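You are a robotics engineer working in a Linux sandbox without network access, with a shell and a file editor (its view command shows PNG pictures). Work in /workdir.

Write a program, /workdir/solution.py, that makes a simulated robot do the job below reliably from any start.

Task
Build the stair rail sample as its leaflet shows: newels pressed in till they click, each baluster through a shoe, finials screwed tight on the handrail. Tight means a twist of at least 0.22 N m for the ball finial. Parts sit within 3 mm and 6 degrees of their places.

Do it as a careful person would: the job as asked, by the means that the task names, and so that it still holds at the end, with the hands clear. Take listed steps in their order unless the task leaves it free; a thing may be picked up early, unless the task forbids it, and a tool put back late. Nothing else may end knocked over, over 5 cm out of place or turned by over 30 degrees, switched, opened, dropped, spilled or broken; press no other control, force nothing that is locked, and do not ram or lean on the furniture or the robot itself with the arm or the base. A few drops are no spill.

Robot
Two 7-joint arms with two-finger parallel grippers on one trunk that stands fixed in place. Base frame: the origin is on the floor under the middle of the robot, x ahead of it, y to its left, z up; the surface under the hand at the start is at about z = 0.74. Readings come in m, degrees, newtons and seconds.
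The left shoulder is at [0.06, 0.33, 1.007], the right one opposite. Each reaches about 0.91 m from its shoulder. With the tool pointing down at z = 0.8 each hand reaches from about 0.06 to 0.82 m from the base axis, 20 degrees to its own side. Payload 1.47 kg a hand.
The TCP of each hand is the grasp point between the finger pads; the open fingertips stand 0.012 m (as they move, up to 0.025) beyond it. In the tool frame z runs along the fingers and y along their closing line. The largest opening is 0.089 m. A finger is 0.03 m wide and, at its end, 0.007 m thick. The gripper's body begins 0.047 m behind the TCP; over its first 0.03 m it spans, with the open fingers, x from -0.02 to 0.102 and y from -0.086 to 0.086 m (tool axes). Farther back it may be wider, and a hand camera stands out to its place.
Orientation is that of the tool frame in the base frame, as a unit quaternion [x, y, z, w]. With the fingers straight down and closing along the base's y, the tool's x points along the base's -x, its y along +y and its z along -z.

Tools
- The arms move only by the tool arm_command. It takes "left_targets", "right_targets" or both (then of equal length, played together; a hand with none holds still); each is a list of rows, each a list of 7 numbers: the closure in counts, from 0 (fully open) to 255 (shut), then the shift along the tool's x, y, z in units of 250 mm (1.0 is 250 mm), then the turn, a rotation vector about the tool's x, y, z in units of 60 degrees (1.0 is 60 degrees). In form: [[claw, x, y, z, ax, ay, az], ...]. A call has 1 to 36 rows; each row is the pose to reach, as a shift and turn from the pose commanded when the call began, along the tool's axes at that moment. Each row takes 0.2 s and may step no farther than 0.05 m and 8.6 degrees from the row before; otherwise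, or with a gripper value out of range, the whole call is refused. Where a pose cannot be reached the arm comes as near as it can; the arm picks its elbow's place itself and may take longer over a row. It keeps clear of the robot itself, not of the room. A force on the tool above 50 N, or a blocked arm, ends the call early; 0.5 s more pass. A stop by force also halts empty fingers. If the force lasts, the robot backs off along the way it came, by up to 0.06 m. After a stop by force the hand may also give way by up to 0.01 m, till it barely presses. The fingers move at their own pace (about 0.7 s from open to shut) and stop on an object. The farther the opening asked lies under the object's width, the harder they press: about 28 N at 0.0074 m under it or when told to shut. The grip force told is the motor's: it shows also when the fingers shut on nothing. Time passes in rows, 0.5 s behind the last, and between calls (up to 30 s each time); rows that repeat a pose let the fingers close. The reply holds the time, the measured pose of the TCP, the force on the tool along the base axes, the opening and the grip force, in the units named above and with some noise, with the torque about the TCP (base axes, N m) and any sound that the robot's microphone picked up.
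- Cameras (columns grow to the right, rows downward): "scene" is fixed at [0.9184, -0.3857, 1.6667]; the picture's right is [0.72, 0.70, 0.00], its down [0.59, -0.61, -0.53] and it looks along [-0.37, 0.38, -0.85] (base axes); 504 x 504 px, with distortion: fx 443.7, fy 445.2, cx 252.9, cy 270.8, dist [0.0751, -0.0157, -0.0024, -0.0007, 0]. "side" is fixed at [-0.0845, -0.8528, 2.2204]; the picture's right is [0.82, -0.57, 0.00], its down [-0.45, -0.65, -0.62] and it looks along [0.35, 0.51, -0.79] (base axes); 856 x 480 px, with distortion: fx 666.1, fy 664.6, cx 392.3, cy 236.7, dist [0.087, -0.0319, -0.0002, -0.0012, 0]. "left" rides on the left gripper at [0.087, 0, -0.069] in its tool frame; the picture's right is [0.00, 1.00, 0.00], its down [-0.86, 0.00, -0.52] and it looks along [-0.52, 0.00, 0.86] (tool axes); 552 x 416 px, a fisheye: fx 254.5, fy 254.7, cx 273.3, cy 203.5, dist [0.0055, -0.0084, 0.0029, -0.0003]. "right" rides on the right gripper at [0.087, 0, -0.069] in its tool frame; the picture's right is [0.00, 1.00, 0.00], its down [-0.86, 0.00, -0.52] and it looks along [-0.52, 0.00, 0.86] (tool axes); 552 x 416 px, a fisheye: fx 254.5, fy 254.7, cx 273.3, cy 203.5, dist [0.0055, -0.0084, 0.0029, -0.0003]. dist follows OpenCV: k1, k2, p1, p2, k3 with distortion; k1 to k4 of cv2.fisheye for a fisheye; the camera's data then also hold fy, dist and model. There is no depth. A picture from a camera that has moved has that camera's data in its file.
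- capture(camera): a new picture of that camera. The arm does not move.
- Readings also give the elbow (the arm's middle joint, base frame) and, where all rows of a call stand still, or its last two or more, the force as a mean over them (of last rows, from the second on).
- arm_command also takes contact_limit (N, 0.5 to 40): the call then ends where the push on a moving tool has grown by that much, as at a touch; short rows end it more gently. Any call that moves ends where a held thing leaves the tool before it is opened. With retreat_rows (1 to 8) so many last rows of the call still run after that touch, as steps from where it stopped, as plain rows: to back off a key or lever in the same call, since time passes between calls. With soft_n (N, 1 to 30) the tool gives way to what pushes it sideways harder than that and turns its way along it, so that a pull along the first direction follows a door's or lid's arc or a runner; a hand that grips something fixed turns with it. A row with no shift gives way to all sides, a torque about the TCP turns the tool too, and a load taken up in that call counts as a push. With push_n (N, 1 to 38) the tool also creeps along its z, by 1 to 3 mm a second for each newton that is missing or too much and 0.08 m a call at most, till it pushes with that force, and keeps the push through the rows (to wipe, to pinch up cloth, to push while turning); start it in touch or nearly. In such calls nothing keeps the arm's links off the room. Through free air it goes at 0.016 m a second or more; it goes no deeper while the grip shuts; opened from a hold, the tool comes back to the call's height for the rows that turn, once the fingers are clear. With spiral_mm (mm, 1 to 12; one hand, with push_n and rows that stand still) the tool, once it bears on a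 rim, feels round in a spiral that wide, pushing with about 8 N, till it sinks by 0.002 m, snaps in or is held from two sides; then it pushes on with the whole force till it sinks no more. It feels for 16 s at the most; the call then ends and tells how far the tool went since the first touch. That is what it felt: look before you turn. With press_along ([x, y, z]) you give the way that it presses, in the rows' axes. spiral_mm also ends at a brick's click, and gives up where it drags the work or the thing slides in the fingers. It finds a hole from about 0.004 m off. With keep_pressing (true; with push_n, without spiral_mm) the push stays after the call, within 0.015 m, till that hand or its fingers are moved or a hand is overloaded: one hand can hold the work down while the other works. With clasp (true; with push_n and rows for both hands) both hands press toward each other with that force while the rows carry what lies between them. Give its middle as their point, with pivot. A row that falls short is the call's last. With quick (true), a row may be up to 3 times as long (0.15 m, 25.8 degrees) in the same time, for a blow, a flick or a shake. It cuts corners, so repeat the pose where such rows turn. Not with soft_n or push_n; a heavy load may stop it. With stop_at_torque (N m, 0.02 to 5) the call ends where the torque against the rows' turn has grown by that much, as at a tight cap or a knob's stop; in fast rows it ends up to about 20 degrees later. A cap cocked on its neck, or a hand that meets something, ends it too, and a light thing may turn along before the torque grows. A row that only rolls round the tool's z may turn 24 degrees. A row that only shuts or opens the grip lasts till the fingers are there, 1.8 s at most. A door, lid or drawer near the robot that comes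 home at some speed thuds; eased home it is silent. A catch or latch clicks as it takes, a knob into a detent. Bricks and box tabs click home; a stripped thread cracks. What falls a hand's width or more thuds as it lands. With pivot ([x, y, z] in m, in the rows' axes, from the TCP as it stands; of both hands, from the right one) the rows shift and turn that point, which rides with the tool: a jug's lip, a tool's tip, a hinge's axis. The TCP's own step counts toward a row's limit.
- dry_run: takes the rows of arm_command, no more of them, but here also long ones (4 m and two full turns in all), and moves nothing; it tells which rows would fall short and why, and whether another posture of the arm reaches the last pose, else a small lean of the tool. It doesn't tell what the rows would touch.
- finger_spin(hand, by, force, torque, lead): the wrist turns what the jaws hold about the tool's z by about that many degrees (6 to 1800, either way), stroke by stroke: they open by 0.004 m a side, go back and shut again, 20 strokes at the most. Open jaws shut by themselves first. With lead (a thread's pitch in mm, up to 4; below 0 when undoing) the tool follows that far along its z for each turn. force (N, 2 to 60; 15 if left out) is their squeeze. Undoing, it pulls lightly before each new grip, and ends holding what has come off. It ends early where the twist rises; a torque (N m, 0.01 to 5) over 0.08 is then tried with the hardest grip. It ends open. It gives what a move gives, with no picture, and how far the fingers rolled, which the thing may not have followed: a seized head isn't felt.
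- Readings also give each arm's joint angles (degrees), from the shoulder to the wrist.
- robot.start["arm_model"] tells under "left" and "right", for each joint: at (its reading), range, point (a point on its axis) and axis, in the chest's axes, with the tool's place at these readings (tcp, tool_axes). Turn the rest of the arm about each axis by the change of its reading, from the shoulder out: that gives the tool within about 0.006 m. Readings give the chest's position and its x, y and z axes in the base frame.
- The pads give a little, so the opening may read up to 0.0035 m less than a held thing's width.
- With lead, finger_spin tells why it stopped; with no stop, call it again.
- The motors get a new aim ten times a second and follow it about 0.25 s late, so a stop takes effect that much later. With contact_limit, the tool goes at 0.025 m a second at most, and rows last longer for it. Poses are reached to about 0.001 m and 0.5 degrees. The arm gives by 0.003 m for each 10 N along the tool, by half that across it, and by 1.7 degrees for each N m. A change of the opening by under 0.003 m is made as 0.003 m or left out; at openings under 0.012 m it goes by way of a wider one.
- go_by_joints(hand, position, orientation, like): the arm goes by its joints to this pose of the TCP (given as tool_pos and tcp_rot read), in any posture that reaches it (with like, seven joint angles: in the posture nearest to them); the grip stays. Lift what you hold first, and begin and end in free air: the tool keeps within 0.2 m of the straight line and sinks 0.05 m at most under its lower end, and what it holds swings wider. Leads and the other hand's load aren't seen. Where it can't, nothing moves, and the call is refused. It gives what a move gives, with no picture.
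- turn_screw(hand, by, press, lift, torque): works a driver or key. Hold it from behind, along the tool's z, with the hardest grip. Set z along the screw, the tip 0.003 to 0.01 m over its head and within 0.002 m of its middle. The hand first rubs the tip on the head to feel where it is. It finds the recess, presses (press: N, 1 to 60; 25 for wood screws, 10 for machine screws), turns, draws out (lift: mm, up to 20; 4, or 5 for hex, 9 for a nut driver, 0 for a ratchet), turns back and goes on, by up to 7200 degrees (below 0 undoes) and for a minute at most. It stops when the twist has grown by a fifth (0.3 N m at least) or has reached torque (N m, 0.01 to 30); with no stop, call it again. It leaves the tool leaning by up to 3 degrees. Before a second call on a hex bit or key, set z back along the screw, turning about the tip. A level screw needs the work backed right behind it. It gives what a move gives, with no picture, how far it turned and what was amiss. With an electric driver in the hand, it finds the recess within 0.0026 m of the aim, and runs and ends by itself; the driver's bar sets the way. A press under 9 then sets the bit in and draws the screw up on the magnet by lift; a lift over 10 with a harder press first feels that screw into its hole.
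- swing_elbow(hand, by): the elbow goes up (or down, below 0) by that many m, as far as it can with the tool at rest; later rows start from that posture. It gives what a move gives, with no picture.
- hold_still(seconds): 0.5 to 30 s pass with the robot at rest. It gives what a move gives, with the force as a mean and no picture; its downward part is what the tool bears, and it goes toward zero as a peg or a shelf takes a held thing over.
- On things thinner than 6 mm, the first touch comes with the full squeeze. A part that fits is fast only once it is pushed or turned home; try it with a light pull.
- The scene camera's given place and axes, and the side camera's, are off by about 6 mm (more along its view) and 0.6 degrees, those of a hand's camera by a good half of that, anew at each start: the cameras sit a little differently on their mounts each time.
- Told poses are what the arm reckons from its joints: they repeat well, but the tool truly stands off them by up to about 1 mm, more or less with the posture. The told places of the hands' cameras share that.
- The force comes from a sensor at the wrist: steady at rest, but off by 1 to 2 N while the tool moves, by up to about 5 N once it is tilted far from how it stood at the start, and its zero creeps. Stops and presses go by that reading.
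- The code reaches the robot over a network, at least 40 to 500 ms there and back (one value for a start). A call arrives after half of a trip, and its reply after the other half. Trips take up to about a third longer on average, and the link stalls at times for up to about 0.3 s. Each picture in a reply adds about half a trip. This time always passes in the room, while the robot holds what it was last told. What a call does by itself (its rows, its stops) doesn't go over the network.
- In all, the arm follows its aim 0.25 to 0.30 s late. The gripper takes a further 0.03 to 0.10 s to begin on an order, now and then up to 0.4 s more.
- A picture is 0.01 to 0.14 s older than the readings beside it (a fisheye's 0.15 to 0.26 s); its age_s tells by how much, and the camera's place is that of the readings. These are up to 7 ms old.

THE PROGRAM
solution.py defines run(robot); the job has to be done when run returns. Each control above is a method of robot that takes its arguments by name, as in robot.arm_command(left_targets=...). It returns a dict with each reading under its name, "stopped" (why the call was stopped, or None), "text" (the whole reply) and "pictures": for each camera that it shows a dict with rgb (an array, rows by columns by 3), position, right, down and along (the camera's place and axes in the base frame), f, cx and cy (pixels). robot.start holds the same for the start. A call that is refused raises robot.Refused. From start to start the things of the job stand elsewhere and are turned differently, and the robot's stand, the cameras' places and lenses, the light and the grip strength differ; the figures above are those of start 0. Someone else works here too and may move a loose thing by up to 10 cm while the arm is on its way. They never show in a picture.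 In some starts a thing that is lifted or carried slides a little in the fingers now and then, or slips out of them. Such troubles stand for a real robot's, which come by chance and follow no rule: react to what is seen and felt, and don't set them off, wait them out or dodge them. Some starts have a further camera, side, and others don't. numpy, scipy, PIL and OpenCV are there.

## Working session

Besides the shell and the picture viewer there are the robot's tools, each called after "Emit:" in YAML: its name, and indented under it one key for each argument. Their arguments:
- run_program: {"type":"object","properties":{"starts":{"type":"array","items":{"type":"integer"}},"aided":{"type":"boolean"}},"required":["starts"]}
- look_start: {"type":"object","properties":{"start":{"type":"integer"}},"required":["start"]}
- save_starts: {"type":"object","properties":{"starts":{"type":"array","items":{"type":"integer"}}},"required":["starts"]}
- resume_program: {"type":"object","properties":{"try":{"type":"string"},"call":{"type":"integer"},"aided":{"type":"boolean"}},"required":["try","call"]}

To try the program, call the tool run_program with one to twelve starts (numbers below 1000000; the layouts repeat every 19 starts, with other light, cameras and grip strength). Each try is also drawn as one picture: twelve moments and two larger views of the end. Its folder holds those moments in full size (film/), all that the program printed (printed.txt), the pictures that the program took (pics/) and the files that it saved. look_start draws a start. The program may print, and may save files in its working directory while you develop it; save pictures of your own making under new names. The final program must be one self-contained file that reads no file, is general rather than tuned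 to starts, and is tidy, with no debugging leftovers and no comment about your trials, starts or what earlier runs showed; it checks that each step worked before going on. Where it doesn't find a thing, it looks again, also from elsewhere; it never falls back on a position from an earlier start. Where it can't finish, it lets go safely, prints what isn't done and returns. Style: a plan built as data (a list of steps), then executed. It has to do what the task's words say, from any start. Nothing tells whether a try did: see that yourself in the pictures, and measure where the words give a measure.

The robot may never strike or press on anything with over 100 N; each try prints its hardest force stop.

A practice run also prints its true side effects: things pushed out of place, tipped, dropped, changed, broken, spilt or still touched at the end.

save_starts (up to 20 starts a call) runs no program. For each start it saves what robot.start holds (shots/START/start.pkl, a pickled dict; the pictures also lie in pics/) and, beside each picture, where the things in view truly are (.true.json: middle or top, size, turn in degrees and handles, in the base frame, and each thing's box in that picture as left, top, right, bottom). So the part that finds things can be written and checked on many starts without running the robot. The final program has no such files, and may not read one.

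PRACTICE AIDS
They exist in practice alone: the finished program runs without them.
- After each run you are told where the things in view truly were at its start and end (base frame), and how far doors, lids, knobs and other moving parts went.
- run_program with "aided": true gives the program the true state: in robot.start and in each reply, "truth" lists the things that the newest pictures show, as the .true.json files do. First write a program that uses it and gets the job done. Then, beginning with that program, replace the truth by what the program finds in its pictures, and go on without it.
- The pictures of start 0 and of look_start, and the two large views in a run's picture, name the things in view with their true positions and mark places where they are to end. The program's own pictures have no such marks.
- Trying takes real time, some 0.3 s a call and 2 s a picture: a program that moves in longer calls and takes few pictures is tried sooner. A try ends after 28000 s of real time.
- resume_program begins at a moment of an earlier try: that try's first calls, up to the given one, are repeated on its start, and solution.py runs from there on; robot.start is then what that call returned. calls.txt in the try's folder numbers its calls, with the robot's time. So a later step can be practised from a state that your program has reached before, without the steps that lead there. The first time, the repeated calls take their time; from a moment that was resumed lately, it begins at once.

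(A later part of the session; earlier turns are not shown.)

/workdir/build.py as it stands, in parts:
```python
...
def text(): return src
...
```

Emit:
run_program:
  starts: [122,123,124,125,126,127,128,129,130,131,132,133]

```text
start 122: the program ran to its end; ended at 1381 s after 604 calls; force stops 0; side effects: none; picture: runs/025_start122/film.png
truly, at the start (base frame, m): oak sample base middle [0.579, 0.03, 0.763], turned -90.0 degrees; oak shoe rail middle [0.699, -0.068, 0.748], turned 99.0 degrees; iron shoe middle [0.813, -0.356, 0.751], turned 161.0 degrees; twisted baluster middle [0.616, -0.261, 0.843], turned -90.0 degrees; iron shoe middle [0.403, -0.117, 0.751], turned 2.0 degrees; knuckle baluster middle [0.556, -0.261, 0.843], turned -90.0 degrees; iron shoe middle [0.537, -0.345, 0.751], turned 15.0 degrees; knuckle baluster middle [0.676, -0.26, 0.843], turned -90.0 degrees; iron shoe middle [0.855, -0.264, 0.751], turned -109.0 degrees; twisted baluster middle [0.736, -0.26, 0.843], turned -90.0 degrees; white newel skirt middle [0.588, 0.483, 0.753], turned -3.0 degrees; oak newel skirt middle [0.762, 0.481, 0.753], turned 176.0 degrees; oak handrail middle [0.475, 0.034, 0.76], turned -90.0 degrees; white newel middle [0.778, 0.342, 0.761], turned -35.0 degrees; oak newel middle [0.413, 0.392, 0.761], turned 68.0 degrees; ball finial middle [0.777, 0.281, 0.757], turned 2.0 degrees
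truly, at the end (base frame, m): oak sample base middle [0.578, 0.029, 0.763], turned -90.0 degrees; oak shoe rail middle [0.587, 0.029, 0.78], turned 90.0 degrees; iron shoe middle [0.587, -0.004, 0.799], turned -180.0 degrees; twisted baluster middle [0.587, -0.072, 0.845], turned -90.0 degrees; iron shoe middle [0.587, 0.13, 0.799], turned 0.0 degrees; knuckle baluster middle [0.587, -0.005, 0.845], turned -90.0 degrees; iron shoe middle [0.587, 0.063, 0.799], turned 90.0 degrees; knuckle baluster middle [0.587, 0.063, 0.845], turned -90.0 degrees; iron shoe middle [0.587, -0.072, 0.799], turned -90.0 degrees; twisted baluster middle [0.587, 0.131, 0.845], turned -90.0 degrees; white newel skirt middle [0.587, 0.199, 0.785], turned -1.0 degrees; oak newel skirt middle [0.587, -0.141, 0.785], turned 180.0 degrees; oak handrail middle [0.588, 0.029, 0.95], turned -90.0 degrees; white newel middle [0.587, 0.199, 0.867], turned 90.0 degrees; oak newel middle [0.587, -0.141, 0.867], turned -90.0 degrees; ball finial middle [0.587, -0.141, 0.996], turned 90.0 degrees
Trouble at build in shoe at 102 mm: the shoe is not where it was
The stair rail sample is built.

start 123: the program ran to its end; ended at 1264 s after 518 calls; force stops 0; side effects: none; picture: runs/025_start123/film.png
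truly, at the start (base frame, m): oak sample base middle [0.504, 0.094, 0.763], turned -90.0 degrees; oak shoe rail middle [0.635, 0.08, 0.748], turned -90.0 degrees; iron shoe middle [0.688, -0.233, 0.751], turned -100.0 degrees; twisted baluster middle [0.489, -0.218, 0.843], turned -92.0 degrees; iron shoe middle [0.461, -0.332, 0.751], turned 48.0 degrees; knuckle baluster middle [0.429, -0.216, 0.843], turned -92.0 degrees; iron shoe middle [0.36, -0.276, 0.751], turned 106.0 degrees; knuckle baluster middle [0.548, -0.22, 0.843], turned -92.0 degrees; iron shoe middle [0.693, -0.054, 0.751], turned 81.0 degrees; twisted baluster middle [0.608, -0.222, 0.843], turned -92.0 degrees; white newel skirt middle [0.426, 0.363, 0.753], turned 23.0 degrees; oak newel skirt middle [0.632, 0.268, 0.753], turned -113.0 degrees; oak handrail middle [0.391, 0.078, 0.76], turned -92.0 degrees; white newel middle [0.716, 0.386, 0.761], turned 142.0 degrees; oak newel middle [0.695, 0.522, 0.761], turned -178.0 degrees; ball finial middle [0.334, 0.337, 0.757], turned -174.0 degrees
truly, at the end (base frame, m): oak sample base middle [0.504, 0.094, 0.763], turned -90.0 degrees; oak shoe rail middle [0.513, 0.094, 0.78], turned -90.0 degrees; iron shoe middle [0.513, 0.196, 0.799], turned -89.0 degrees; twisted baluster middle [0.514, -0.009, 0.845], turned -90.0 degrees; iron shoe middle [0.514, -0.008, 0.799], turned 90.0 degrees; knuckle baluster middle [0.513, 0.06, 0.845], turned -89.0 degrees; iron shoe middle [0.514, 0.06, 0.799], turned -179.0 degrees; knuckle baluster middle [0.513, 0.128, 0.845], turned -90.0 degrees; iron shoe middle [0.513, 0.128, 0.799], turned 90.0 degrees; twisted baluster middle [0.512, 0.196, 0.845], turned -90.0 degrees; white newel skirt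 middle [0.512, 0.264, 0.785], turned -89.0 degrees; oak newel skirt middle [0.514, -0.076, 0.785], turned 1.0 degrees; oak handrail middle [0.514, 0.093, 0.95], turned -90.0 degrees; white newel middle [0.512, 0.264, 0.867], turned 90.0 degrees; oak newel middle [0.514, -0.076, 0.867], turned -180.0 degrees; ball finial middle [0.514, -0.076, 0.996], turned 169.0 degrees
The stair rail sample is built.

start 124: the program ran to its end; ended at 1562 s after 553 calls; force stops 0; side effects: none; picture: runs/025_start124/film.png
truly, at the start (base frame, m): oak sample base middle [0.51, 0.005, 0.763], turned -94.0 degrees; oak shoe rail middle [0.628, 0.003, 0.748], turned -88.0 degrees; iron shoe middle [0.513, -0.341, 0.751], turned 122.0 degrees; twisted baluster middle [0.471, -0.266, 0.843], turned -90.0 degrees; iron shoe middle [0.704, -0.266, 0.751], turned 20.0 degrees; knuckle baluster middle [0.411, -0.266, 0.843], turned -90.0 degrees; iron shoe middle [0.525, -0.421, 0.751], turned -60.0 degrees; knuckle baluster middle [0.531, -0.266, 0.843], turned -90.0 degrees; iron shoe middle [0.461, -0.457, 0.751], turned -33.0 degrees; twisted baluster middle [0.591, -0.266, 0.843], turned -90.0 degrees; white newel skirt middle [0.396, 0.449, 0.753], turned 37.0 degrees; oak newel skirt middle [0.503, 0.413, 0.753], turned -80.0 degrees; oak handrail middle [0.391, 0.006, 0.76], turned -91.0 degrees; white newel middle [0.651, 0.229, 0.856], turned -176.0 degrees; oak newel middle [0.629, 0.434, 0.765], turned -2.0 degrees; ball finial middle [0.436, 0.329, 0.757], turned -146.0 degrees
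truly, at the end (base frame, m): oak sample base middle [0.51, 0.005, 0.763], turned -94.0 degrees; oak shoe rail middle [0.518, 0.004, 0.78], turned -94.0 degrees; iron shoe middle [0.511, -0.098, 0.799], turned 176.0 degrees; twisted baluster middle [0.512, -0.098, 0.845], turned -94.0 degrees; iron shoe middle [0.525, 0.106, 0.799], turned 86.0 degrees; knuckle baluster middle [0.516, -0.03, 0.845], turned -94.0 degrees; iron shoe middle [0.521, 0.039, 0.799], turned -4.0 degrees; knuckle baluster middle [0.521, 0.038, 0.845], turned -94.0 degrees; iron shoe middle [0.516, -0.03, 0.799], turned -4.0 degrees; twisted baluster middle [0.526, 0.106, 0.845], turned -94.0 degrees; white newel skirt middle [0.531, 0.174, 0.785], turned 87.0 degrees; oak newel skirt middle [0.507, -0.165, 0.785], turned 85.0 degrees; oak handrail middle [0.519, 0.003, 0.95], turned -94.0 degrees; white newel middle [0.531, 0.174, 0.867], turned -94.0 degrees; oak newel middle [0.507, -0.166, 0.867], turned 176.0 degrees; ball finial middle [0.507, -0.166, 0.996], turned 169.0 degrees
The stair rail sample is built.

start 125: the program ran to its end; ended at 1450 s after 632 calls; force stops 0; side effects: none; picture: runs/025_start125/film.png
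truly, at the start (base frame, m): oak sample base middle [0.436, 0.091, 0.763], turned -89.0 degrees; oak shoe rail middle [0.6, 0.065, 0.748], turned -92.0 degrees; iron shoe middle [0.319, -0.227, 0.751], turned 128.0 degrees; twisted baluster middle [0.471, -0.228, 0.843], turned -71.0 degrees; iron shoe middle [0.602, -0.362, 0.751], turned -70.0 degrees; knuckle baluster middle [0.415, -0.248, 0.843], turned -71.0 degrees; iron shoe middle [0.376, -0.387, 0.751], turned 156.0 degrees; knuckle baluster middle [0.528, -0.209, 0.843], turned -71.0 degrees; iron shoe middle [0.604, -0.11, 0.751], turned 118.0 degrees; twisted baluster middle [0.585, -0.19, 0.843], turned -71.0 degrees; white newel skirt middle [0.702, 0.5, 0.753], turned 143.0 degrees; oak newel skirt middle [0.54, 0.54, 0.753], turned 16.0 degrees; oak handrail middle [0.327, 0.055, 0.76], turned 89.0 degrees; white newel middle [0.497, 0.442, 0.761], turned -11.0 degrees; oak newel middle [0.574, 0.287, 0.856], turned -20.0 degrees; ball finial middle [0.674, 0.368, 0.757], turned -91.0 degrees
truly, at the end (base frame, m): oak sample base middle [0.436, 0.091, 0.763], turned -89.0 degrees; oak shoe rail middle [0.445, 0.091, 0.78], turned -89.0 degrees; iron shoe middle [0.445, 0.057, 0.799], turned -179.0 degrees; twisted baluster middle [0.446, -0.011, 0.845], turned -90.0 degrees; iron shoe middle [0.444, 0.193, 0.799], turned 1.0 degrees; knuckle baluster middle [0.445, 0.057, 0.845], turned 1.0 degrees; iron shoe middle [0.446, -0.011, 0.799], turned -180.0 degrees; knuckle baluster middle [0.444, 0.125, 0.845], turned 1.0 degrees; iron shoe middle [0.445, 0.126, 0.799], turned -179.0 degrees; twisted baluster middle [0.444, 0.193, 0.845], turned 0.0 degrees; white newel skirt middle [0.443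, 0.261, 0.785], turned 1.0 degrees; oak newel skirt middle [0.446, -0.079, 0.785], turned 91.0 degrees; oak handrail middle [0.444, 0.092, 0.95], turned 91.0 degrees; white newel middle [0.443, 0.261, 0.867], turned 91.0 degrees; oak newel middle [0.446, -0.079, 0.867], turned 91.0 degrees; ball finial middle [0.446, -0.079, 0.996], turned -179.0 degrees
Trouble at build in shoe at 102 mm: the shoe is not where it was
Trouble at lay ready finial at -170 mm: the finial is not where it was
The stair rail sample is built.

start 126: the program ran to its end; ended at 1319 s after 554 calls; force stops 0; side effects: none; picture: runs/025_start126/film.png
truly, at the start (base frame, m): oak sample base middle [0.58, 0.142, 0.763], turned -88.0 degrees; oak shoe rail middle [0.696, 0.143, 0.748], turned -90.0 degrees; iron shoe middle [0.488, -0.359, 0.751], turned 174.0 degrees; twisted baluster middle [0.553, -0.174, 0.843], turned -89.0 degrees; iron shoe middle [0.427, -0.166, 0.751], turned -163.0 degrees; knuckle baluster middle [0.493, -0.175, 0.843], turned -89.0 degrees; iron shoe middle [0.688, -0.281, 0.751], turned -147.0 degrees; knuckle baluster middle [0.613, -0.172, 0.843], turned -89.0 degrees; iron shoe middle [0.427, -0.286, 0.751], turned -166.0 degrees; twisted baluster middle [0.673, -0.171, 0.843], turned -89.0 degrees; white newel skirt middle [0.412, 0.381, 0.753], turned -4.0 degrees; oak newel skirt middle [0.564, 0.589, 0.753], turned -122.0 degrees; oak handrail middle [0.461, 0.115, 0.76], turned -90.0 degrees; white newel middle [0.867, 0.363, 0.761], turned 87.0 degrees; oak newel middle [0.811, 0.506, 0.761], turned 151.0 degrees; ball finial middle [0.386, 0.112, 0.757], turned 159.0 degrees
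truly, at the end (base frame, m): oak sample base middle [0.579, 0.142, 0.763], turned -88.0 degrees; oak shoe rail middle [0.588, 0.143, 0.78], turned -88.0 degrees; iron shoe middle [0.589, 0.109, 0.799], turned -178.0 degrees; twisted baluster middle [0.585, 0.244, 0.845], turned 2.0 degrees; iron shoe middle [0.591, 0.041, 0.799], turned -88.0 degrees; knuckle baluster middle [0.587, 0.177, 0.845], turned -88.0 degrees; iron shoe middle [0.587, 0.177, 0.799], turned -88.0 degrees; knuckle baluster middle [0.59, 0.109, 0.845], turned -88.0 degrees; iron shoe middle [0.585, 0.245, 0.799], turned -88.0 degrees; twisted baluster middle [0.592, 0.04, 0.845], turned -88.0 degrees; white newel skirt middle [0.582, 0.312, 0.785], turned 2.0 degrees; oak newel skirt middle [0.594, -0.027, 0.785], turned 92.0 degrees; oak handrail middle [0.589, 0.142, 0.95], turned -88.0 degrees; white newel middle [0.583, 0.312, 0.867], turned 2.0 degrees; oak newel middle [0.594, -0.028, 0.867], turned -178.0 degrees; ball finial middle [0.594, -0.028, 0.996], turned 179.0 degrees
The stair rail sample is built.

start 127: the program ran to its end; ended at 1401 s after 608 calls; force stops 0; side effects: none; picture: runs/025_start127/film.png
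truly, at the start (base frame, m): oak sample base middle [0.577, 0.083, 0.763], turned -88.0 degrees; oak shoe rail middle [0.718, 0.076, 0.748], turned -75.0 degrees; iron shoe middle [0.738, -0.199, 0.751], turned 39.0 degrees; twisted baluster middle [0.541, -0.205, 0.843], turned -101.0 degrees; iron shoe middle [0.704, -0.314, 0.751], turned -130.0 degrees; knuckle baluster middle [0.482, -0.193, 0.843], turned -101.0 degrees; iron shoe middle [0.577, -0.441, 0.751], turned 70.0 degrees; knuckle baluster middle [0.6, -0.217, 0.843], turned -101.0 degrees; iron shoe middle [0.481, -0.308, 0.751], turned 162.0 degrees; twisted baluster middle [0.659, -0.229, 0.843], turned -101.0 degrees; white newel skirt middle [0.405, 0.322, 0.753], turned 172.0 degrees; oak newel skirt middle [0.659, 0.512, 0.753], turned -144.0 degrees; oak handrail middle [0.452, 0.071, 0.76], turned -91.0 degrees; white newel middle [0.8, 0.383, 0.761], turned -111.0 degrees; oak newel middle [0.456, 0.514, 0.761], turned 118.0 degrees; ball finial middle [0.563, 0.48, 0.757], turned -88.0 degrees
truly, at the end (base frame, m): oak sample base middle [0.576, 0.083, 0.763], turned -88.0 degrees; oak shoe rail middle [0.586, 0.083, 0.78], turned -88.0 degrees; iron shoe middle [0.587, 0.05, 0.799], turned 92.0 degrees; twisted baluster middle [0.581, 0.185, 0.845], turned -88.0 degrees; iron shoe middle [0.585, 0.117, 0.799], turned -88.0 degrees; knuckle baluster middle [0.584, 0.117, 0.845], turned -88.0 degrees; iron shoe middle [0.582, 0.185, 0.799], turned 92.0 degrees; knuckle baluster middle [0.587, 0.049, 0.845], turned -88.0 degrees; iron shoe middle [0.59, -0.019, 0.799], turned -178.0 degrees; twisted baluster middle [0.59, -0.019, 0.845], turned -88.0 degrees; white newel skirt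 middle [0.579, 0.252, 0.785], turned -178.0 degrees; oak newel skirt middle [0.592, -0.087, 0.785], turned 92.0 degrees; oak handrail middle [0.586, 0.082, 0.95], turned -88.0 degrees; white newel middle [0.579, 0.253, 0.867], turned -178.0 degrees; oak newel middle [0.592, -0.087, 0.867], turned -177.0 degrees; ball finial middle [0.579, 0.253, 0.996], turned 173.0 degrees
Trouble at build in knuckle baluster at -34 mm: the knuckle baluster slipped out of the fingers
The stair rail sample is built.

start 128: the program ran to its end; ended at 1393 s after 569 calls; force stops 0; side effects: none; picture: runs/025_start128/film.png
truly, at the start (base frame, m): oak sample base middle [0.471, -0.027, 0.763], turned 88.0 degrees; oak shoe rail middle [0.596, -0.033, 0.748], turned 89.0 degrees; iron shoe middle [0.768, -0.429, 0.751], turned 27.0 degrees; twisted baluster middle [0.454, -0.348, 0.843], turned -76.0 degrees; iron shoe middle [0.302, -0.369, 0.751], turned 16.0 degrees; knuckle baluster middle [0.396, -0.362, 0.843], turned -76.0 degrees; iron shoe middle [0.69, -0.327, 0.751], turned -172.0 degrees; knuckle baluster middle [0.512, -0.334, 0.843], turned -76.0 degrees; iron shoe middle [0.573, -0.512, 0.751], turned -6.0 degrees; twisted baluster middle [0.571, -0.32, 0.843], turned -76.0 degrees; white newel skirt middle [0.292, 0.343, 0.753], turned -98.0 degrees; oak newel skirt middle [0.572, 0.401, 0.753], turned -72.0 degrees; oak handrail middle [0.307, 0.035, 0.76], turned -93.0 degrees; white newel middle [0.678, 0.338, 0.761], turned 78.0 degrees; oak newel middle [0.375, 0.28, 0.761], turned 93.0 degrees; ball finial middle [0.47, 0.409, 0.757], turned -24.0 degrees
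truly, at the end (base frame, m): oak sample base middle [0.471, -0.026, 0.763], turned 88.0 degrees; oak shoe rail middle [0.462, -0.026, 0.78], turned 88.0 degrees; iron shoe middle [0.463, 0.008, 0.799], turned 88.0 degrees; twisted baluster middle [0.465, 0.076, 0.845], turned -2.0 degrees; iron shoe middle [0.465, 0.076, 0.799], turned -2.0 degrees; knuckle baluster middle [0.463, 0.007, 0.845], turned -92.0 degrees; iron shoe middle [0.458, -0.128, 0.799], turned 178.0 degrees; knuckle baluster middle [0.461, -0.06, 0.845], turned -2.0 degrees; iron shoe middle [0.461, -0.059, 0.799], turned -2.0 degrees; twisted baluster middle [0.458, -0.128, 0.845], turned -92.0 degrees; white newel skirt middle [0.456, -0.196, 0.785], turned 89.0 degrees; oak newel skirt middle [0.468, 0.143, 0.785], turned 179.0 degrees; oak handrail middle [0.463, -0.026, 0.95], turned -92.0 degrees; white newel middle [0.456, -0.196, 0.867], turned 178.0 degrees; oak newel middle [0.468, 0.144, 0.867], turned 88.0 degrees; ball finial middle [0.468, 0.144, 0.996], turned 87.0 degrees
The stair rail sample is built.

start 129: the program ran to its end; ended at 1800 s after 744 calls; force stops 0; side effects: none; picture: runs/025_start129/film.png
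truly, at the start (base frame, m): oak sample base middle [0.465, -0.003, 0.763], turned -93.0 degrees; oak shoe rail middle [0.605, -0.052, 0.748], turned -89.0 degrees; iron shoe middle [0.295, -0.396, 0.751], turned -7.0 degrees; twisted baluster middle [0.425, -0.294, 0.843], turned -94.0 degrees; iron shoe middle [0.397, -0.406, 0.751], turned -74.0 degrees; knuckle baluster middle [0.366, -0.29, 0.843], turned -94.0 degrees; iron shoe middle [0.52, -0.387, 0.751], turned -171.0 degrees; knuckle baluster middle [0.485, -0.298, 0.843], turned -94.0 degrees; iron shoe middle [0.731, -0.349, 0.751], turned 86.0 degrees; twisted baluster middle [0.545, -0.301, 0.843], turned -94.0 degrees; white newel skirt middle [0.736, 0.296, 0.753], turned -126.0 degrees; oak newel skirt middle [0.727, 0.412, 0.753], turned 145.0 degrees; oak handrail middle [0.321, -0.023, 0.76], turned -93.0 degrees; white newel middle [0.343, 0.45, 0.761], turned -174.0 degrees; oak newel middle [0.527, 0.339, 0.856], turned -110.0 degrees; ball finial middle [0.369, 0.34, 0.757], turned 87.0 degrees
truly, at the end (base frame, m): oak sample base middle [0.464, -0.003, 0.763], turned -93.0 degrees; oak shoe rail middle [0.474, -0.004, 0.78], turned -93.0 degrees; iron shoe middle [0.469, -0.106, 0.799], turned -3.0 degrees; twisted baluster middle [0.468, -0.106, 0.845], turned -93.0 degrees; iron shoe middle [0.472, -0.037, 0.799], turned -93.0 degrees; knuckle baluster middle [0.472, -0.038, 0.845], turned -93.0 degrees; iron shoe middle [0.476, 0.031, 0.799], turned -93.0 degrees; knuckle baluster middle [0.475, 0.03, 0.845], turned -93.0 degrees; iron shoe middle [0.479, 0.098, 0.799], turned 177.0 degrees; twisted baluster middle [0.479, 0.098, 0.845], turned -93.0 degrees; white newel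 skirt middle [0.483, 0.166, 0.785], turned -93.0 degrees; oak newel skirt middle [0.465, -0.174, 0.785], turned 177.0 degrees; oak handrail middle [0.473, -0.004, 0.95], turned -93.0 degrees; white newel middle [0.482, 0.166, 0.867], turned 87.0 degrees; oak newel middle [0.465, -0.174, 0.867], turned 87.0 degrees; ball finial middle [0.465, -0.174, 0.996], turned -119.0 degrees
Trouble at build in shoe at -34 mm: the shoe slipped out of the fingers
Trouble at build in handrail at 0 mm: the handrail slipped out of the fingers
The stair rail sample is built.

start 130: the program ran to its end; ended at 1224 s after 518 calls; force stops 0; side effects: none; picture: runs/025_start130/film.png
truly, at the start (base frame, m): oak sample base middle [0.528, -0.033, 0.763], turned -88.0 degrees; oak shoe rail middle [0.662, -0.03, 0.748], turned -86.0 degrees; iron shoe middle [0.772, -0.427, 0.751], turned 162.0 degrees; twisted baluster middle [0.542, -0.323, 0.843], turned -96.0 degrees; iron shoe middle [0.696, -0.478, 0.751], turned -96.0 degrees; knuckle baluster middle [0.482, -0.318, 0.843], turned -96.0 degrees; iron shoe middle [0.389, -0.282, 0.751], turned 12.0 degrees; knuckle baluster middle [0.601, -0.329, 0.843], turned -96.0 degrees; iron shoe middle [0.623, -0.412, 0.751], turned -29.0 degrees; twisted baluster middle [0.661, -0.335, 0.843], turned -96.0 degrees; white newel skirt middle [0.794, 0.233, 0.753], turned -70.0 degrees; oak newel skirt middle [0.435, 0.406, 0.753], turned 164.0 degrees; oak handrail middle [0.399, -0.036, 0.76], turned 91.0 degrees; white newel middle [0.449, 0.321, 0.761], turned -125.0 degrees; oak newel middle [0.643, 0.486, 0.761], turned 154.0 degrees; ball finial middle [0.325, 0.095, 0.757], turned -15.0 degrees
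truly, at the end (base frame, m): oak sample base middle [0.528, -0.033, 0.763], turned -88.0 degrees; oak shoe rail middle [0.537, -0.033, 0.78], turned -88.0 degrees; iron shoe middle [0.538, -0.066, 0.799], turned -178.0 degrees; twisted baluster middle [0.54, -0.135, 0.845], turned -88.0 degrees; iron shoe middle [0.534, 0.069, 0.799], turned -88.0 degrees; knuckle baluster middle [0.538, -0.067, 0.845], turned -88.0 degrees; iron shoe middle [0.536, 0.0, 0.799], turned 2.0 degrees; knuckle baluster middle [0.536, 0.001, 0.845], turned -88.0 degrees; iron shoe middle [0.541, -0.135, 0.799], turned 92.0 degrees; twisted baluster middle [0.534, 0.069, 0.845], turned -88.0 degrees; white newel skirt middle [0.531, 0.137, 0.785], turned -88.0 degrees; oak newel skirt middle [0.542, -0.203, 0.785], turned 2.0 degrees; oak handrail middle [0.538, -0.034, 0.95], turned 92.0 degrees; white newel middle [0.532, 0.137, 0.867], turned 92.0 degrees; oak newel middle [0.542, -0.203, 0.867], turned -178.0 degrees; ball finial middle [0.542, -0.203, 0.996], turned 176.0 degrees
The stair rail sample is built.

start 131: the program ran to its end; ended at 1197 s after 512 calls; force stops 0; side effects: none; picture: runs/025_start131/film.png
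truly, at the start (base frame, m): oak sample base middle [0.476, 0.039, 0.763], turned -93.0 degrees; oak shoe rail middle [0.608, 0.045, 0.748], turned -93.0 degrees; iron shoe middle [0.577, -0.407, 0.751], turned -51.0 degrees; twisted baluster middle [0.549, -0.291, 0.843], turned -87.0 degrees; iron shoe middle [0.429, -0.457, 0.751], turned 43.0 degrees; knuckle baluster middle [0.489, -0.295, 0.843], turned -87.0 degrees; iron shoe middle [0.298, -0.303, 0.751], turned 138.0 degrees; knuckle baluster middle [0.609, -0.288, 0.843], turned -87.0 degrees; iron shoe middle [0.633, -0.172, 0.751], turned -135.0 degrees; twisted baluster middle [0.669, -0.284, 0.843], turned -87.0 degrees; white newel skirt middle [0.426, 0.473, 0.753], turned 12.0 degrees; oak newel skirt middle [0.527, 0.512, 0.753], turned -18.0 degrees; oak handrail middle [0.348, -0.05, 0.76], turned 90.0 degrees; white newel middle [0.631, 0.504, 0.761], turned -92.0 degrees; oak newel middle [0.718, 0.401, 0.761], turned 82.0 degrees; ball finial middle [0.351, 0.267, 0.757], turned 9.0 degrees
truly, at the end (base frame, m): oak sample base middle [0.475, 0.039, 0.763], turned -93.0 degrees; oak shoe rail middle [0.485, 0.038, 0.78], turned -93.0 degrees; iron shoe middle [0.49, 0.141, 0.799], turned -3.0 degrees; twisted baluster middle [0.479, -0.064, 0.845], turned -93.0 degrees; iron shoe middle [0.48, -0.063, 0.799], turned 87.0 degrees; knuckle baluster middle [0.483, 0.005, 0.845], turned -93.0 degrees; iron shoe middle [0.486, 0.073, 0.799], turned 177.0 degrees; knuckle baluster middle [0.486, 0.073, 0.845], turned -3.0 degrees; iron shoe middle [0.483, 0.005, 0.799], turned -93.0 degrees; twisted baluster middle [0.489, 0.14, 0.845], turned -3.0 degrees; white newel skirt middle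 [0.493, 0.209, 0.785], turned -92.0 degrees; oak newel skirt middle [0.477, -0.131, 0.785], turned 178.0 degrees; oak handrail middle [0.485, 0.038, 0.95], turned 88.0 degrees; white newel middle [0.493, 0.208, 0.867], turned 87.0 degrees; oak newel middle [0.476, -0.131, 0.867], turned 177.0 degrees; ball finial middle [0.476, -0.131, 0.996], turned -96.0 degrees
The stair rail sample is built.

start 132: the program ran to its end; ended at 1338 s after 515 calls; force stops 0; side effects: none; picture: runs/025_start132/film.png
truly, at the start (base frame, m): oak sample base middle [0.473, 0.07, 0.763], turned -90.0 degrees; oak shoe rail middle [0.613, 0.039, 0.748], turned -101.0 degrees; iron shoe middle [0.631, -0.375, 0.751], turned 178.0 degrees; twisted baluster middle [0.478, -0.219, 0.843], turned -102.0 degrees; iron shoe middle [0.42, -0.367, 0.751], turned 57.0 degrees; knuckle baluster middle [0.419, -0.207, 0.843], turned -102.0 degrees; iron shoe middle [0.33, -0.282, 0.751], turned -150.0 degrees; knuckle baluster middle [0.536, -0.232, 0.843], turned -102.0 degrees; iron shoe middle [0.51, -0.356, 0.751], turned -19.0 degrees; twisted baluster middle [0.595, -0.244, 0.843], turned -102.0 degrees; white newel skirt middle [0.671, 0.39, 0.753], turned 75.0 degrees; oak newel skirt middle [0.527, 0.54, 0.753], turned 178.0 degrees; oak handrail middle [0.324, 0.056, 0.76], turned 96.0 degrees; white newel middle [0.424, 0.447, 0.856], turned 65.0 degrees; oak newel middle [0.322, 0.447, 0.761], turned -73.0 degrees; ball finial middle [0.507, 0.449, 0.757], turned -125.0 degrees
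truly, at the end (base frame, m): oak sample base middle [0.473, 0.07, 0.763], turned -90.0 degrees; oak shoe rail middle [0.481, 0.07, 0.78], turned -90.0 degrees; iron shoe middle [0.481, 0.171, 0.799], turned -90.0 degrees; twisted baluster middle [0.481, -0.032, 0.845], turned -90.0 degrees; iron shoe middle [0.481, -0.032, 0.799], turned 90.0 degrees; knuckle baluster middle [0.481, 0.036, 0.845], turned -90.0 degrees; iron shoe middle [0.481, 0.105, 0.799], turned -90.0 degrees; knuckle baluster middle [0.481, 0.104, 0.845], turned -90.0 degrees; iron shoe middle [0.481, 0.036, 0.799], turned 0.0 degrees; twisted baluster middle [0.481, 0.172, 0.845], turned -90.0 degrees; white newel skirt middle [0.482, 0.24, 0.785], turned 1.0 degrees; oak newel skirt middle [0.481, -0.099, 0.785], turned 0.0 degrees; oak handrail middle [0.482, 0.07, 0.95], turned 90.0 degrees; white newel middle [0.482, 0.24, 0.867], turned 90.0 degrees; oak newel middle [0.482, -0.1, 0.867], turned 180.0 degrees; ball finial middle [0.482, -0.1, 0.996], turned 76.0 degrees
The stair rail sample is built.

start 133: the program ran to its end; ended at 1405 s after 651 calls; force stops 0; side effects: none; picture: runs/025_start133/film.png
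truly, at the start (base frame, m): oak sample base middle [0.557, 0.088, 0.763], turned -88.0 degrees; oak shoe rail middle [0.709, 0.122, 0.748], turned 73.0 degrees; iron shoe middle [0.711, -0.08, 0.751], turned 158.0 degrees; twisted baluster middle [0.546, -0.231, 0.843], turned -97.0 degrees; iron shoe middle [0.584, -0.334, 0.751], turned -137.0 degrees; knuckle baluster middle [0.486, -0.224, 0.843], turned -97.0 degrees; iron shoe middle [0.826, -0.145, 0.751], turned -75.0 degrees; knuckle baluster middle [0.605, -0.238, 0.843], turned -97.0 degrees; iron shoe middle [0.398, -0.288, 0.751], turned -18.0 degrees; twisted baluster middle [0.665, -0.246, 0.843], turned -97.0 degrees; white newel skirt middle [0.439, 0.546, 0.753], turned 99.0 degrees; oak newel skirt middle [0.689, 0.452, 0.753], turned 173.0 degrees; oak handrail middle [0.448, 0.053, 0.76], turned -90.0 degrees; white newel middle [0.392, 0.376, 0.761], turned -85.0 degrees; oak newel middle [0.68, 0.578, 0.761], turned -35.0 degrees; ball finial middle [0.573, 0.568, 0.757], turned -167.0 degrees
truly, at the end (base frame, m): oak sample base middle [0.557, 0.088, 0.763], turned -88.0 degrees; oak shoe rail middle [0.566, 0.089, 0.78], turned 92.0 degrees; iron shoe middle [0.565, 0.123, 0.799], turned -178.0 degrees; twisted baluster middle [0.57, -0.013, 0.845], turned -88.0 degrees; iron shoe middle [0.568, 0.055, 0.799], turned -88.0 degrees; knuckle baluster middle [0.567, 0.055, 0.845], turned -88.0 degrees; iron shoe middle [0.57, -0.013, 0.799], turned -88.0 degrees; knuckle baluster middle [0.565, 0.123, 0.845], turned -88.0 degrees; iron shoe middle [0.563, 0.19, 0.799], turned 92.0 degrees; twisted baluster middle [0.562, 0.19, 0.845], turned -88.0 degrees; white newel skirt middle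 [0.559, 0.259, 0.785], turned 92.0 degrees; oak newel skirt middle [0.573, -0.082, 0.785], turned -177.0 degrees; oak handrail middle [0.566, 0.088, 0.95], turned -88.0 degrees; white newel middle [0.559, 0.258, 0.867], turned 92.0 degrees; oak newel middle [0.573, -0.081, 0.867], turned -178.0 degrees; ball finial middle [0.559, 0.258, 0.996], turned -84.0 degrees
Trouble at build in twisted baluster at -102 mm: the twisted baluster slipped out of the fingers
Trouble at build in knuckle baluster at -34 mm: the knuckle baluster slid in the fingers
The stair rail sample is built.
```

```bash
cd /workdir; ls runs/025_start122 runs/025_start122/film; ls dev; for s in $(seq 122 133); do echo $s $(grep -c finger_spin runs/025_start$s/calls.txt); done; grep finger_spin runs/025_start122/calls.txt | cut -c1-300
```

```text
runs/025_start122:
calls.txt
film
film.png
pics
printed.txt
solution.py

runs/025_start122/film:
00_0s.png
01_40s.png
02_100s.png
03_146s.png
04_205s.png
05_285s.png
06_431s.png
07_600s.png
08_825s.png
09_968s.png
10_1171s.png
11_1381s.png
S.py
b1.py
base0.py
cache_hook.py
calib_test.py
cam.py
catches.py
dr.py
drag_hook.py
drop_hook.py
e1.py
ed.py
inhand.py
inject_hook.py
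k0.py
kin0.py
late_hook.py
lean_hook.py
lg.sh
log_hook.py
maps.py
meas.py
mkhook.py
mkresume.py
pv.py
resume_hook.py
rv.py
slide_hook.py
slides.py
stats.py
t_bal.py
t_bias.py
t_cal.py
t_close.py
t_dims.py
t_drop.py
t_fallen.py
t_fallen2.py
t_find.py
t_flip.py
t_grip.py
t_hov.py
t_mix.py
t_plan.py
t_route.py
t_shoes.py
t_slide.py
t_stud.py
t_syn.py
why.py
x1.py
x10.py
x11.py
x2.py
x20.py
x21.py
x22.py
x23.py
x24.py
x25.py
x26.py
x27.py
x28.py
x29.py
x3.py
x30.py
x4.py
x5.py
x9.py
x_ctrl.py
x_pinch.py
yaws.py
122 6
123 6
124 6
125 6
126 6
127 6
128 6
129 6
130 6
131 6
132 6
133 6
553 1050.7 s finger_spin
554 1112.0 s finger_spin
555 1146.1 s finger_spin
597 1276.8 s finger_spin
598 1339.7 s finger_spin
599 1374.5 s finger_spin
```

```bash
cd /workdir; cat > dev/sheet.py <<'E'
import sys,glob
from PIL import Image,ImageDraw
run=sys.argv[1];ss=list(range(int(sys.argv[2]),int(sys.argv[3])+1))
ims=[]
for s in ss:
    f=sorted(glob.glob(f'/workdir/runs/{run}_start{s}/film/*.png'))[-1]
    im=Image.open(f).convert('RGB');ImageDraw.Draw(im).text((5,5),str(s),fill=(255,0,0));ims.append(im)
print([i.size for i in ims])
w=max(i.width for i in ims);h=max(i.height for i in ims)
for k in range(0,len(ims),6):
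    o=Image.new('RGB',(w*3,h*2))
    for j,i in enumerate(ims[k:k+6]): o.paste(i,((j%3)*w,(j//3)*h))
    o.save(f'/workdir/v/sheet_{run}_{k//6}.png')
E
python3 dev/sheet.py 025 122 133
```

```text
[(640, 400), (640, 400), (640, 400), (640, 400), (640, 400), (640, 400), (640, 400), (640, 400), (640, 400), (640, 400), (640, 400), (640, 400)]
```

View /workdir/v/sheet_025_0.png

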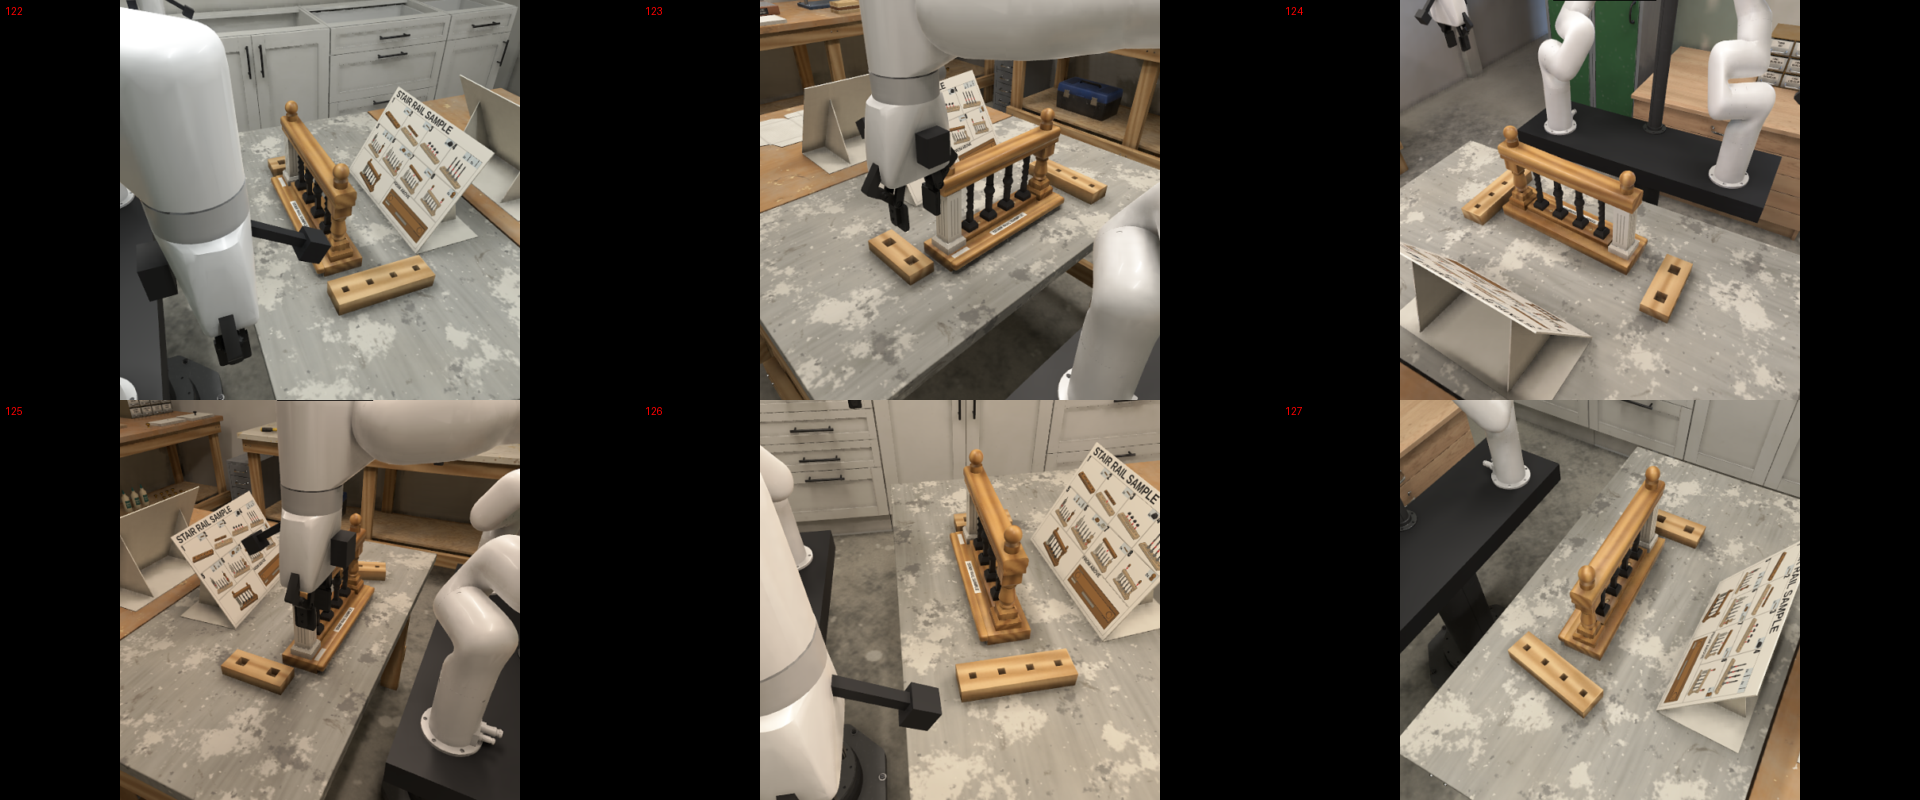

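View /workdir/v/sheet_025_1.png

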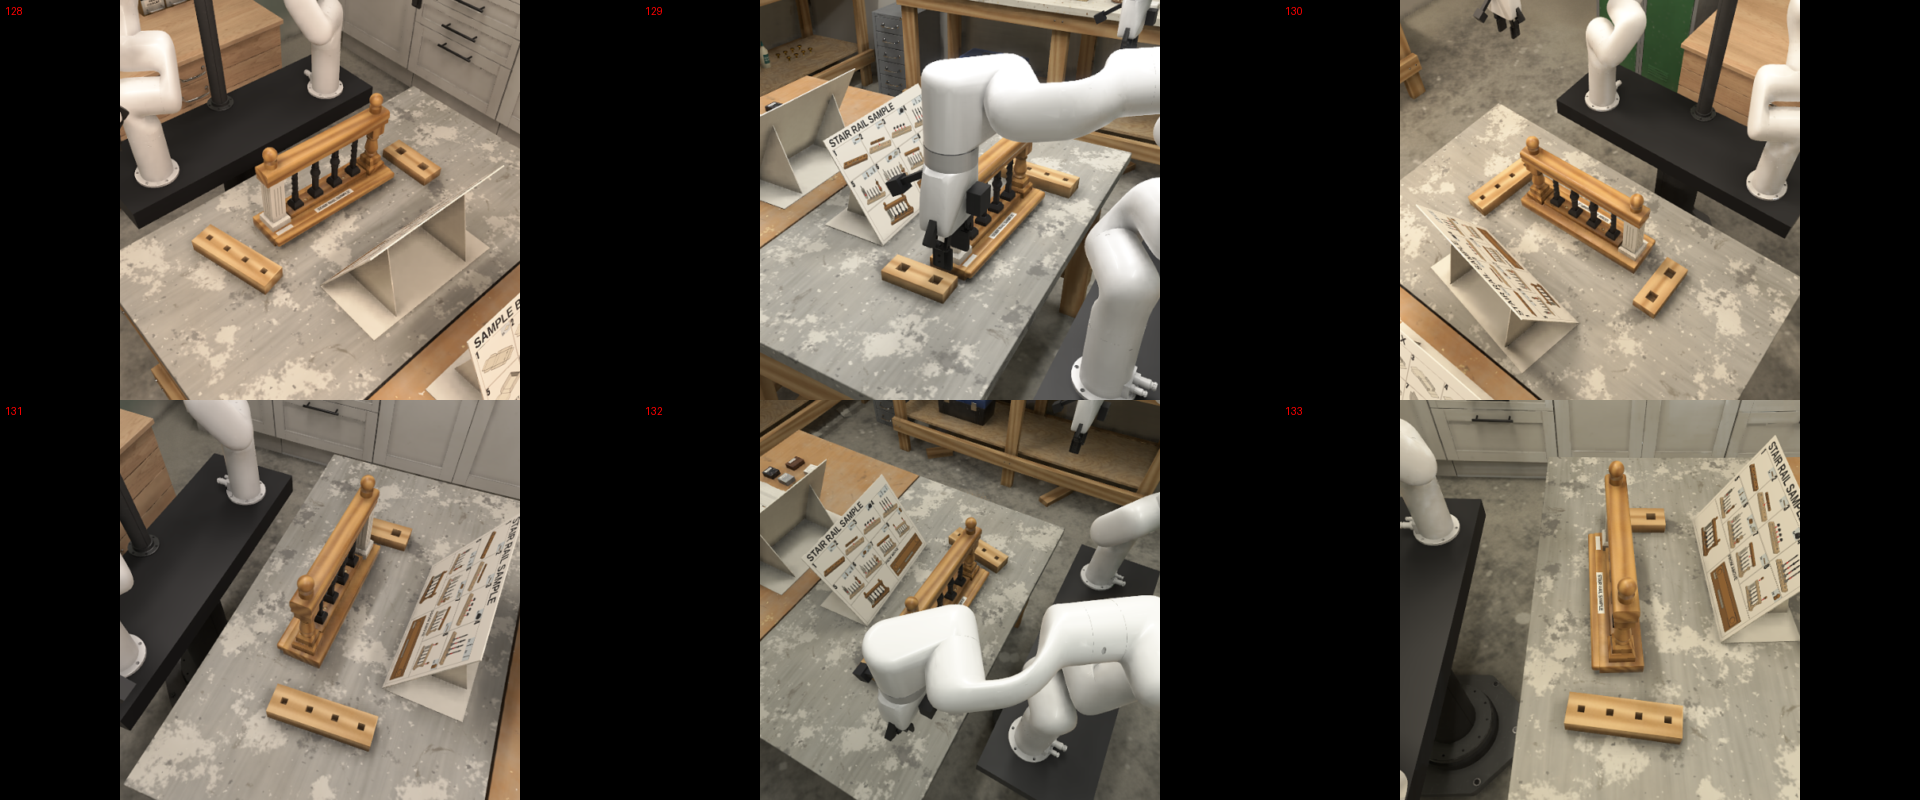

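```bash
cd /workdir; cat > dev/sheet2.py <<'E'
import sys,glob,re
from PIL import Image,ImageDraw
run=sys.argv[1];ss=list(map(int,sys.argv[2:]))
o=Image.new('RGB',(552*4,416*((len(ss)+1)//2)))
for k,s in enumerate(ss):
    d=f'/workdir/runs/{run}_start{s}'
    calls=[l.split() for l in open(d+'/calls.txt')]
    spins=[int(c[0]) for c in calls if c[-1]=='finger_spin']
    ends=[n for n in spins if n+1 not in spins]
    caps=[int(c[0]) for c in calls if 'capture' in ' '.join(c)]
    pics=sorted(glob.glob(d+'/pics/*.png'))
    pics=[p for p in pics if not re.search(r'/0+_',p)]
    print(s,len(caps),len(pics),ends,pics[-1])
    for j,e in enumerate(ends[-2:]):
        i=next(i for i,c in enumerate(caps) if c>e)
        im=Image.open(pics[i-len(caps)]).convert('RGB');ImageDraw.Draw(im).text((5,5),f'{s} {pics[i-len(caps)][-14:]}',fill=(255,0,0))
        o.paste(im,(552*((k%2)*2+j),416*(k//2)))
o.save(f'/workdir/v/fin_{run}.png')
E
python3 dev/sheet2.py 025 123 125 129 132
```

```text
123 97 97 [489, 513] /workdir/runs/025_start123/pics/573_left.png
125 130 130 [600, 627] /workdir/runs/025_start125/pics/690_left.png
129 156 156 [712, 738] /workdir/runs/025_start129/pics/803_right.png
132 97 97 [484, 510] /workdir/runs/025_start132/pics/572_right.png
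```

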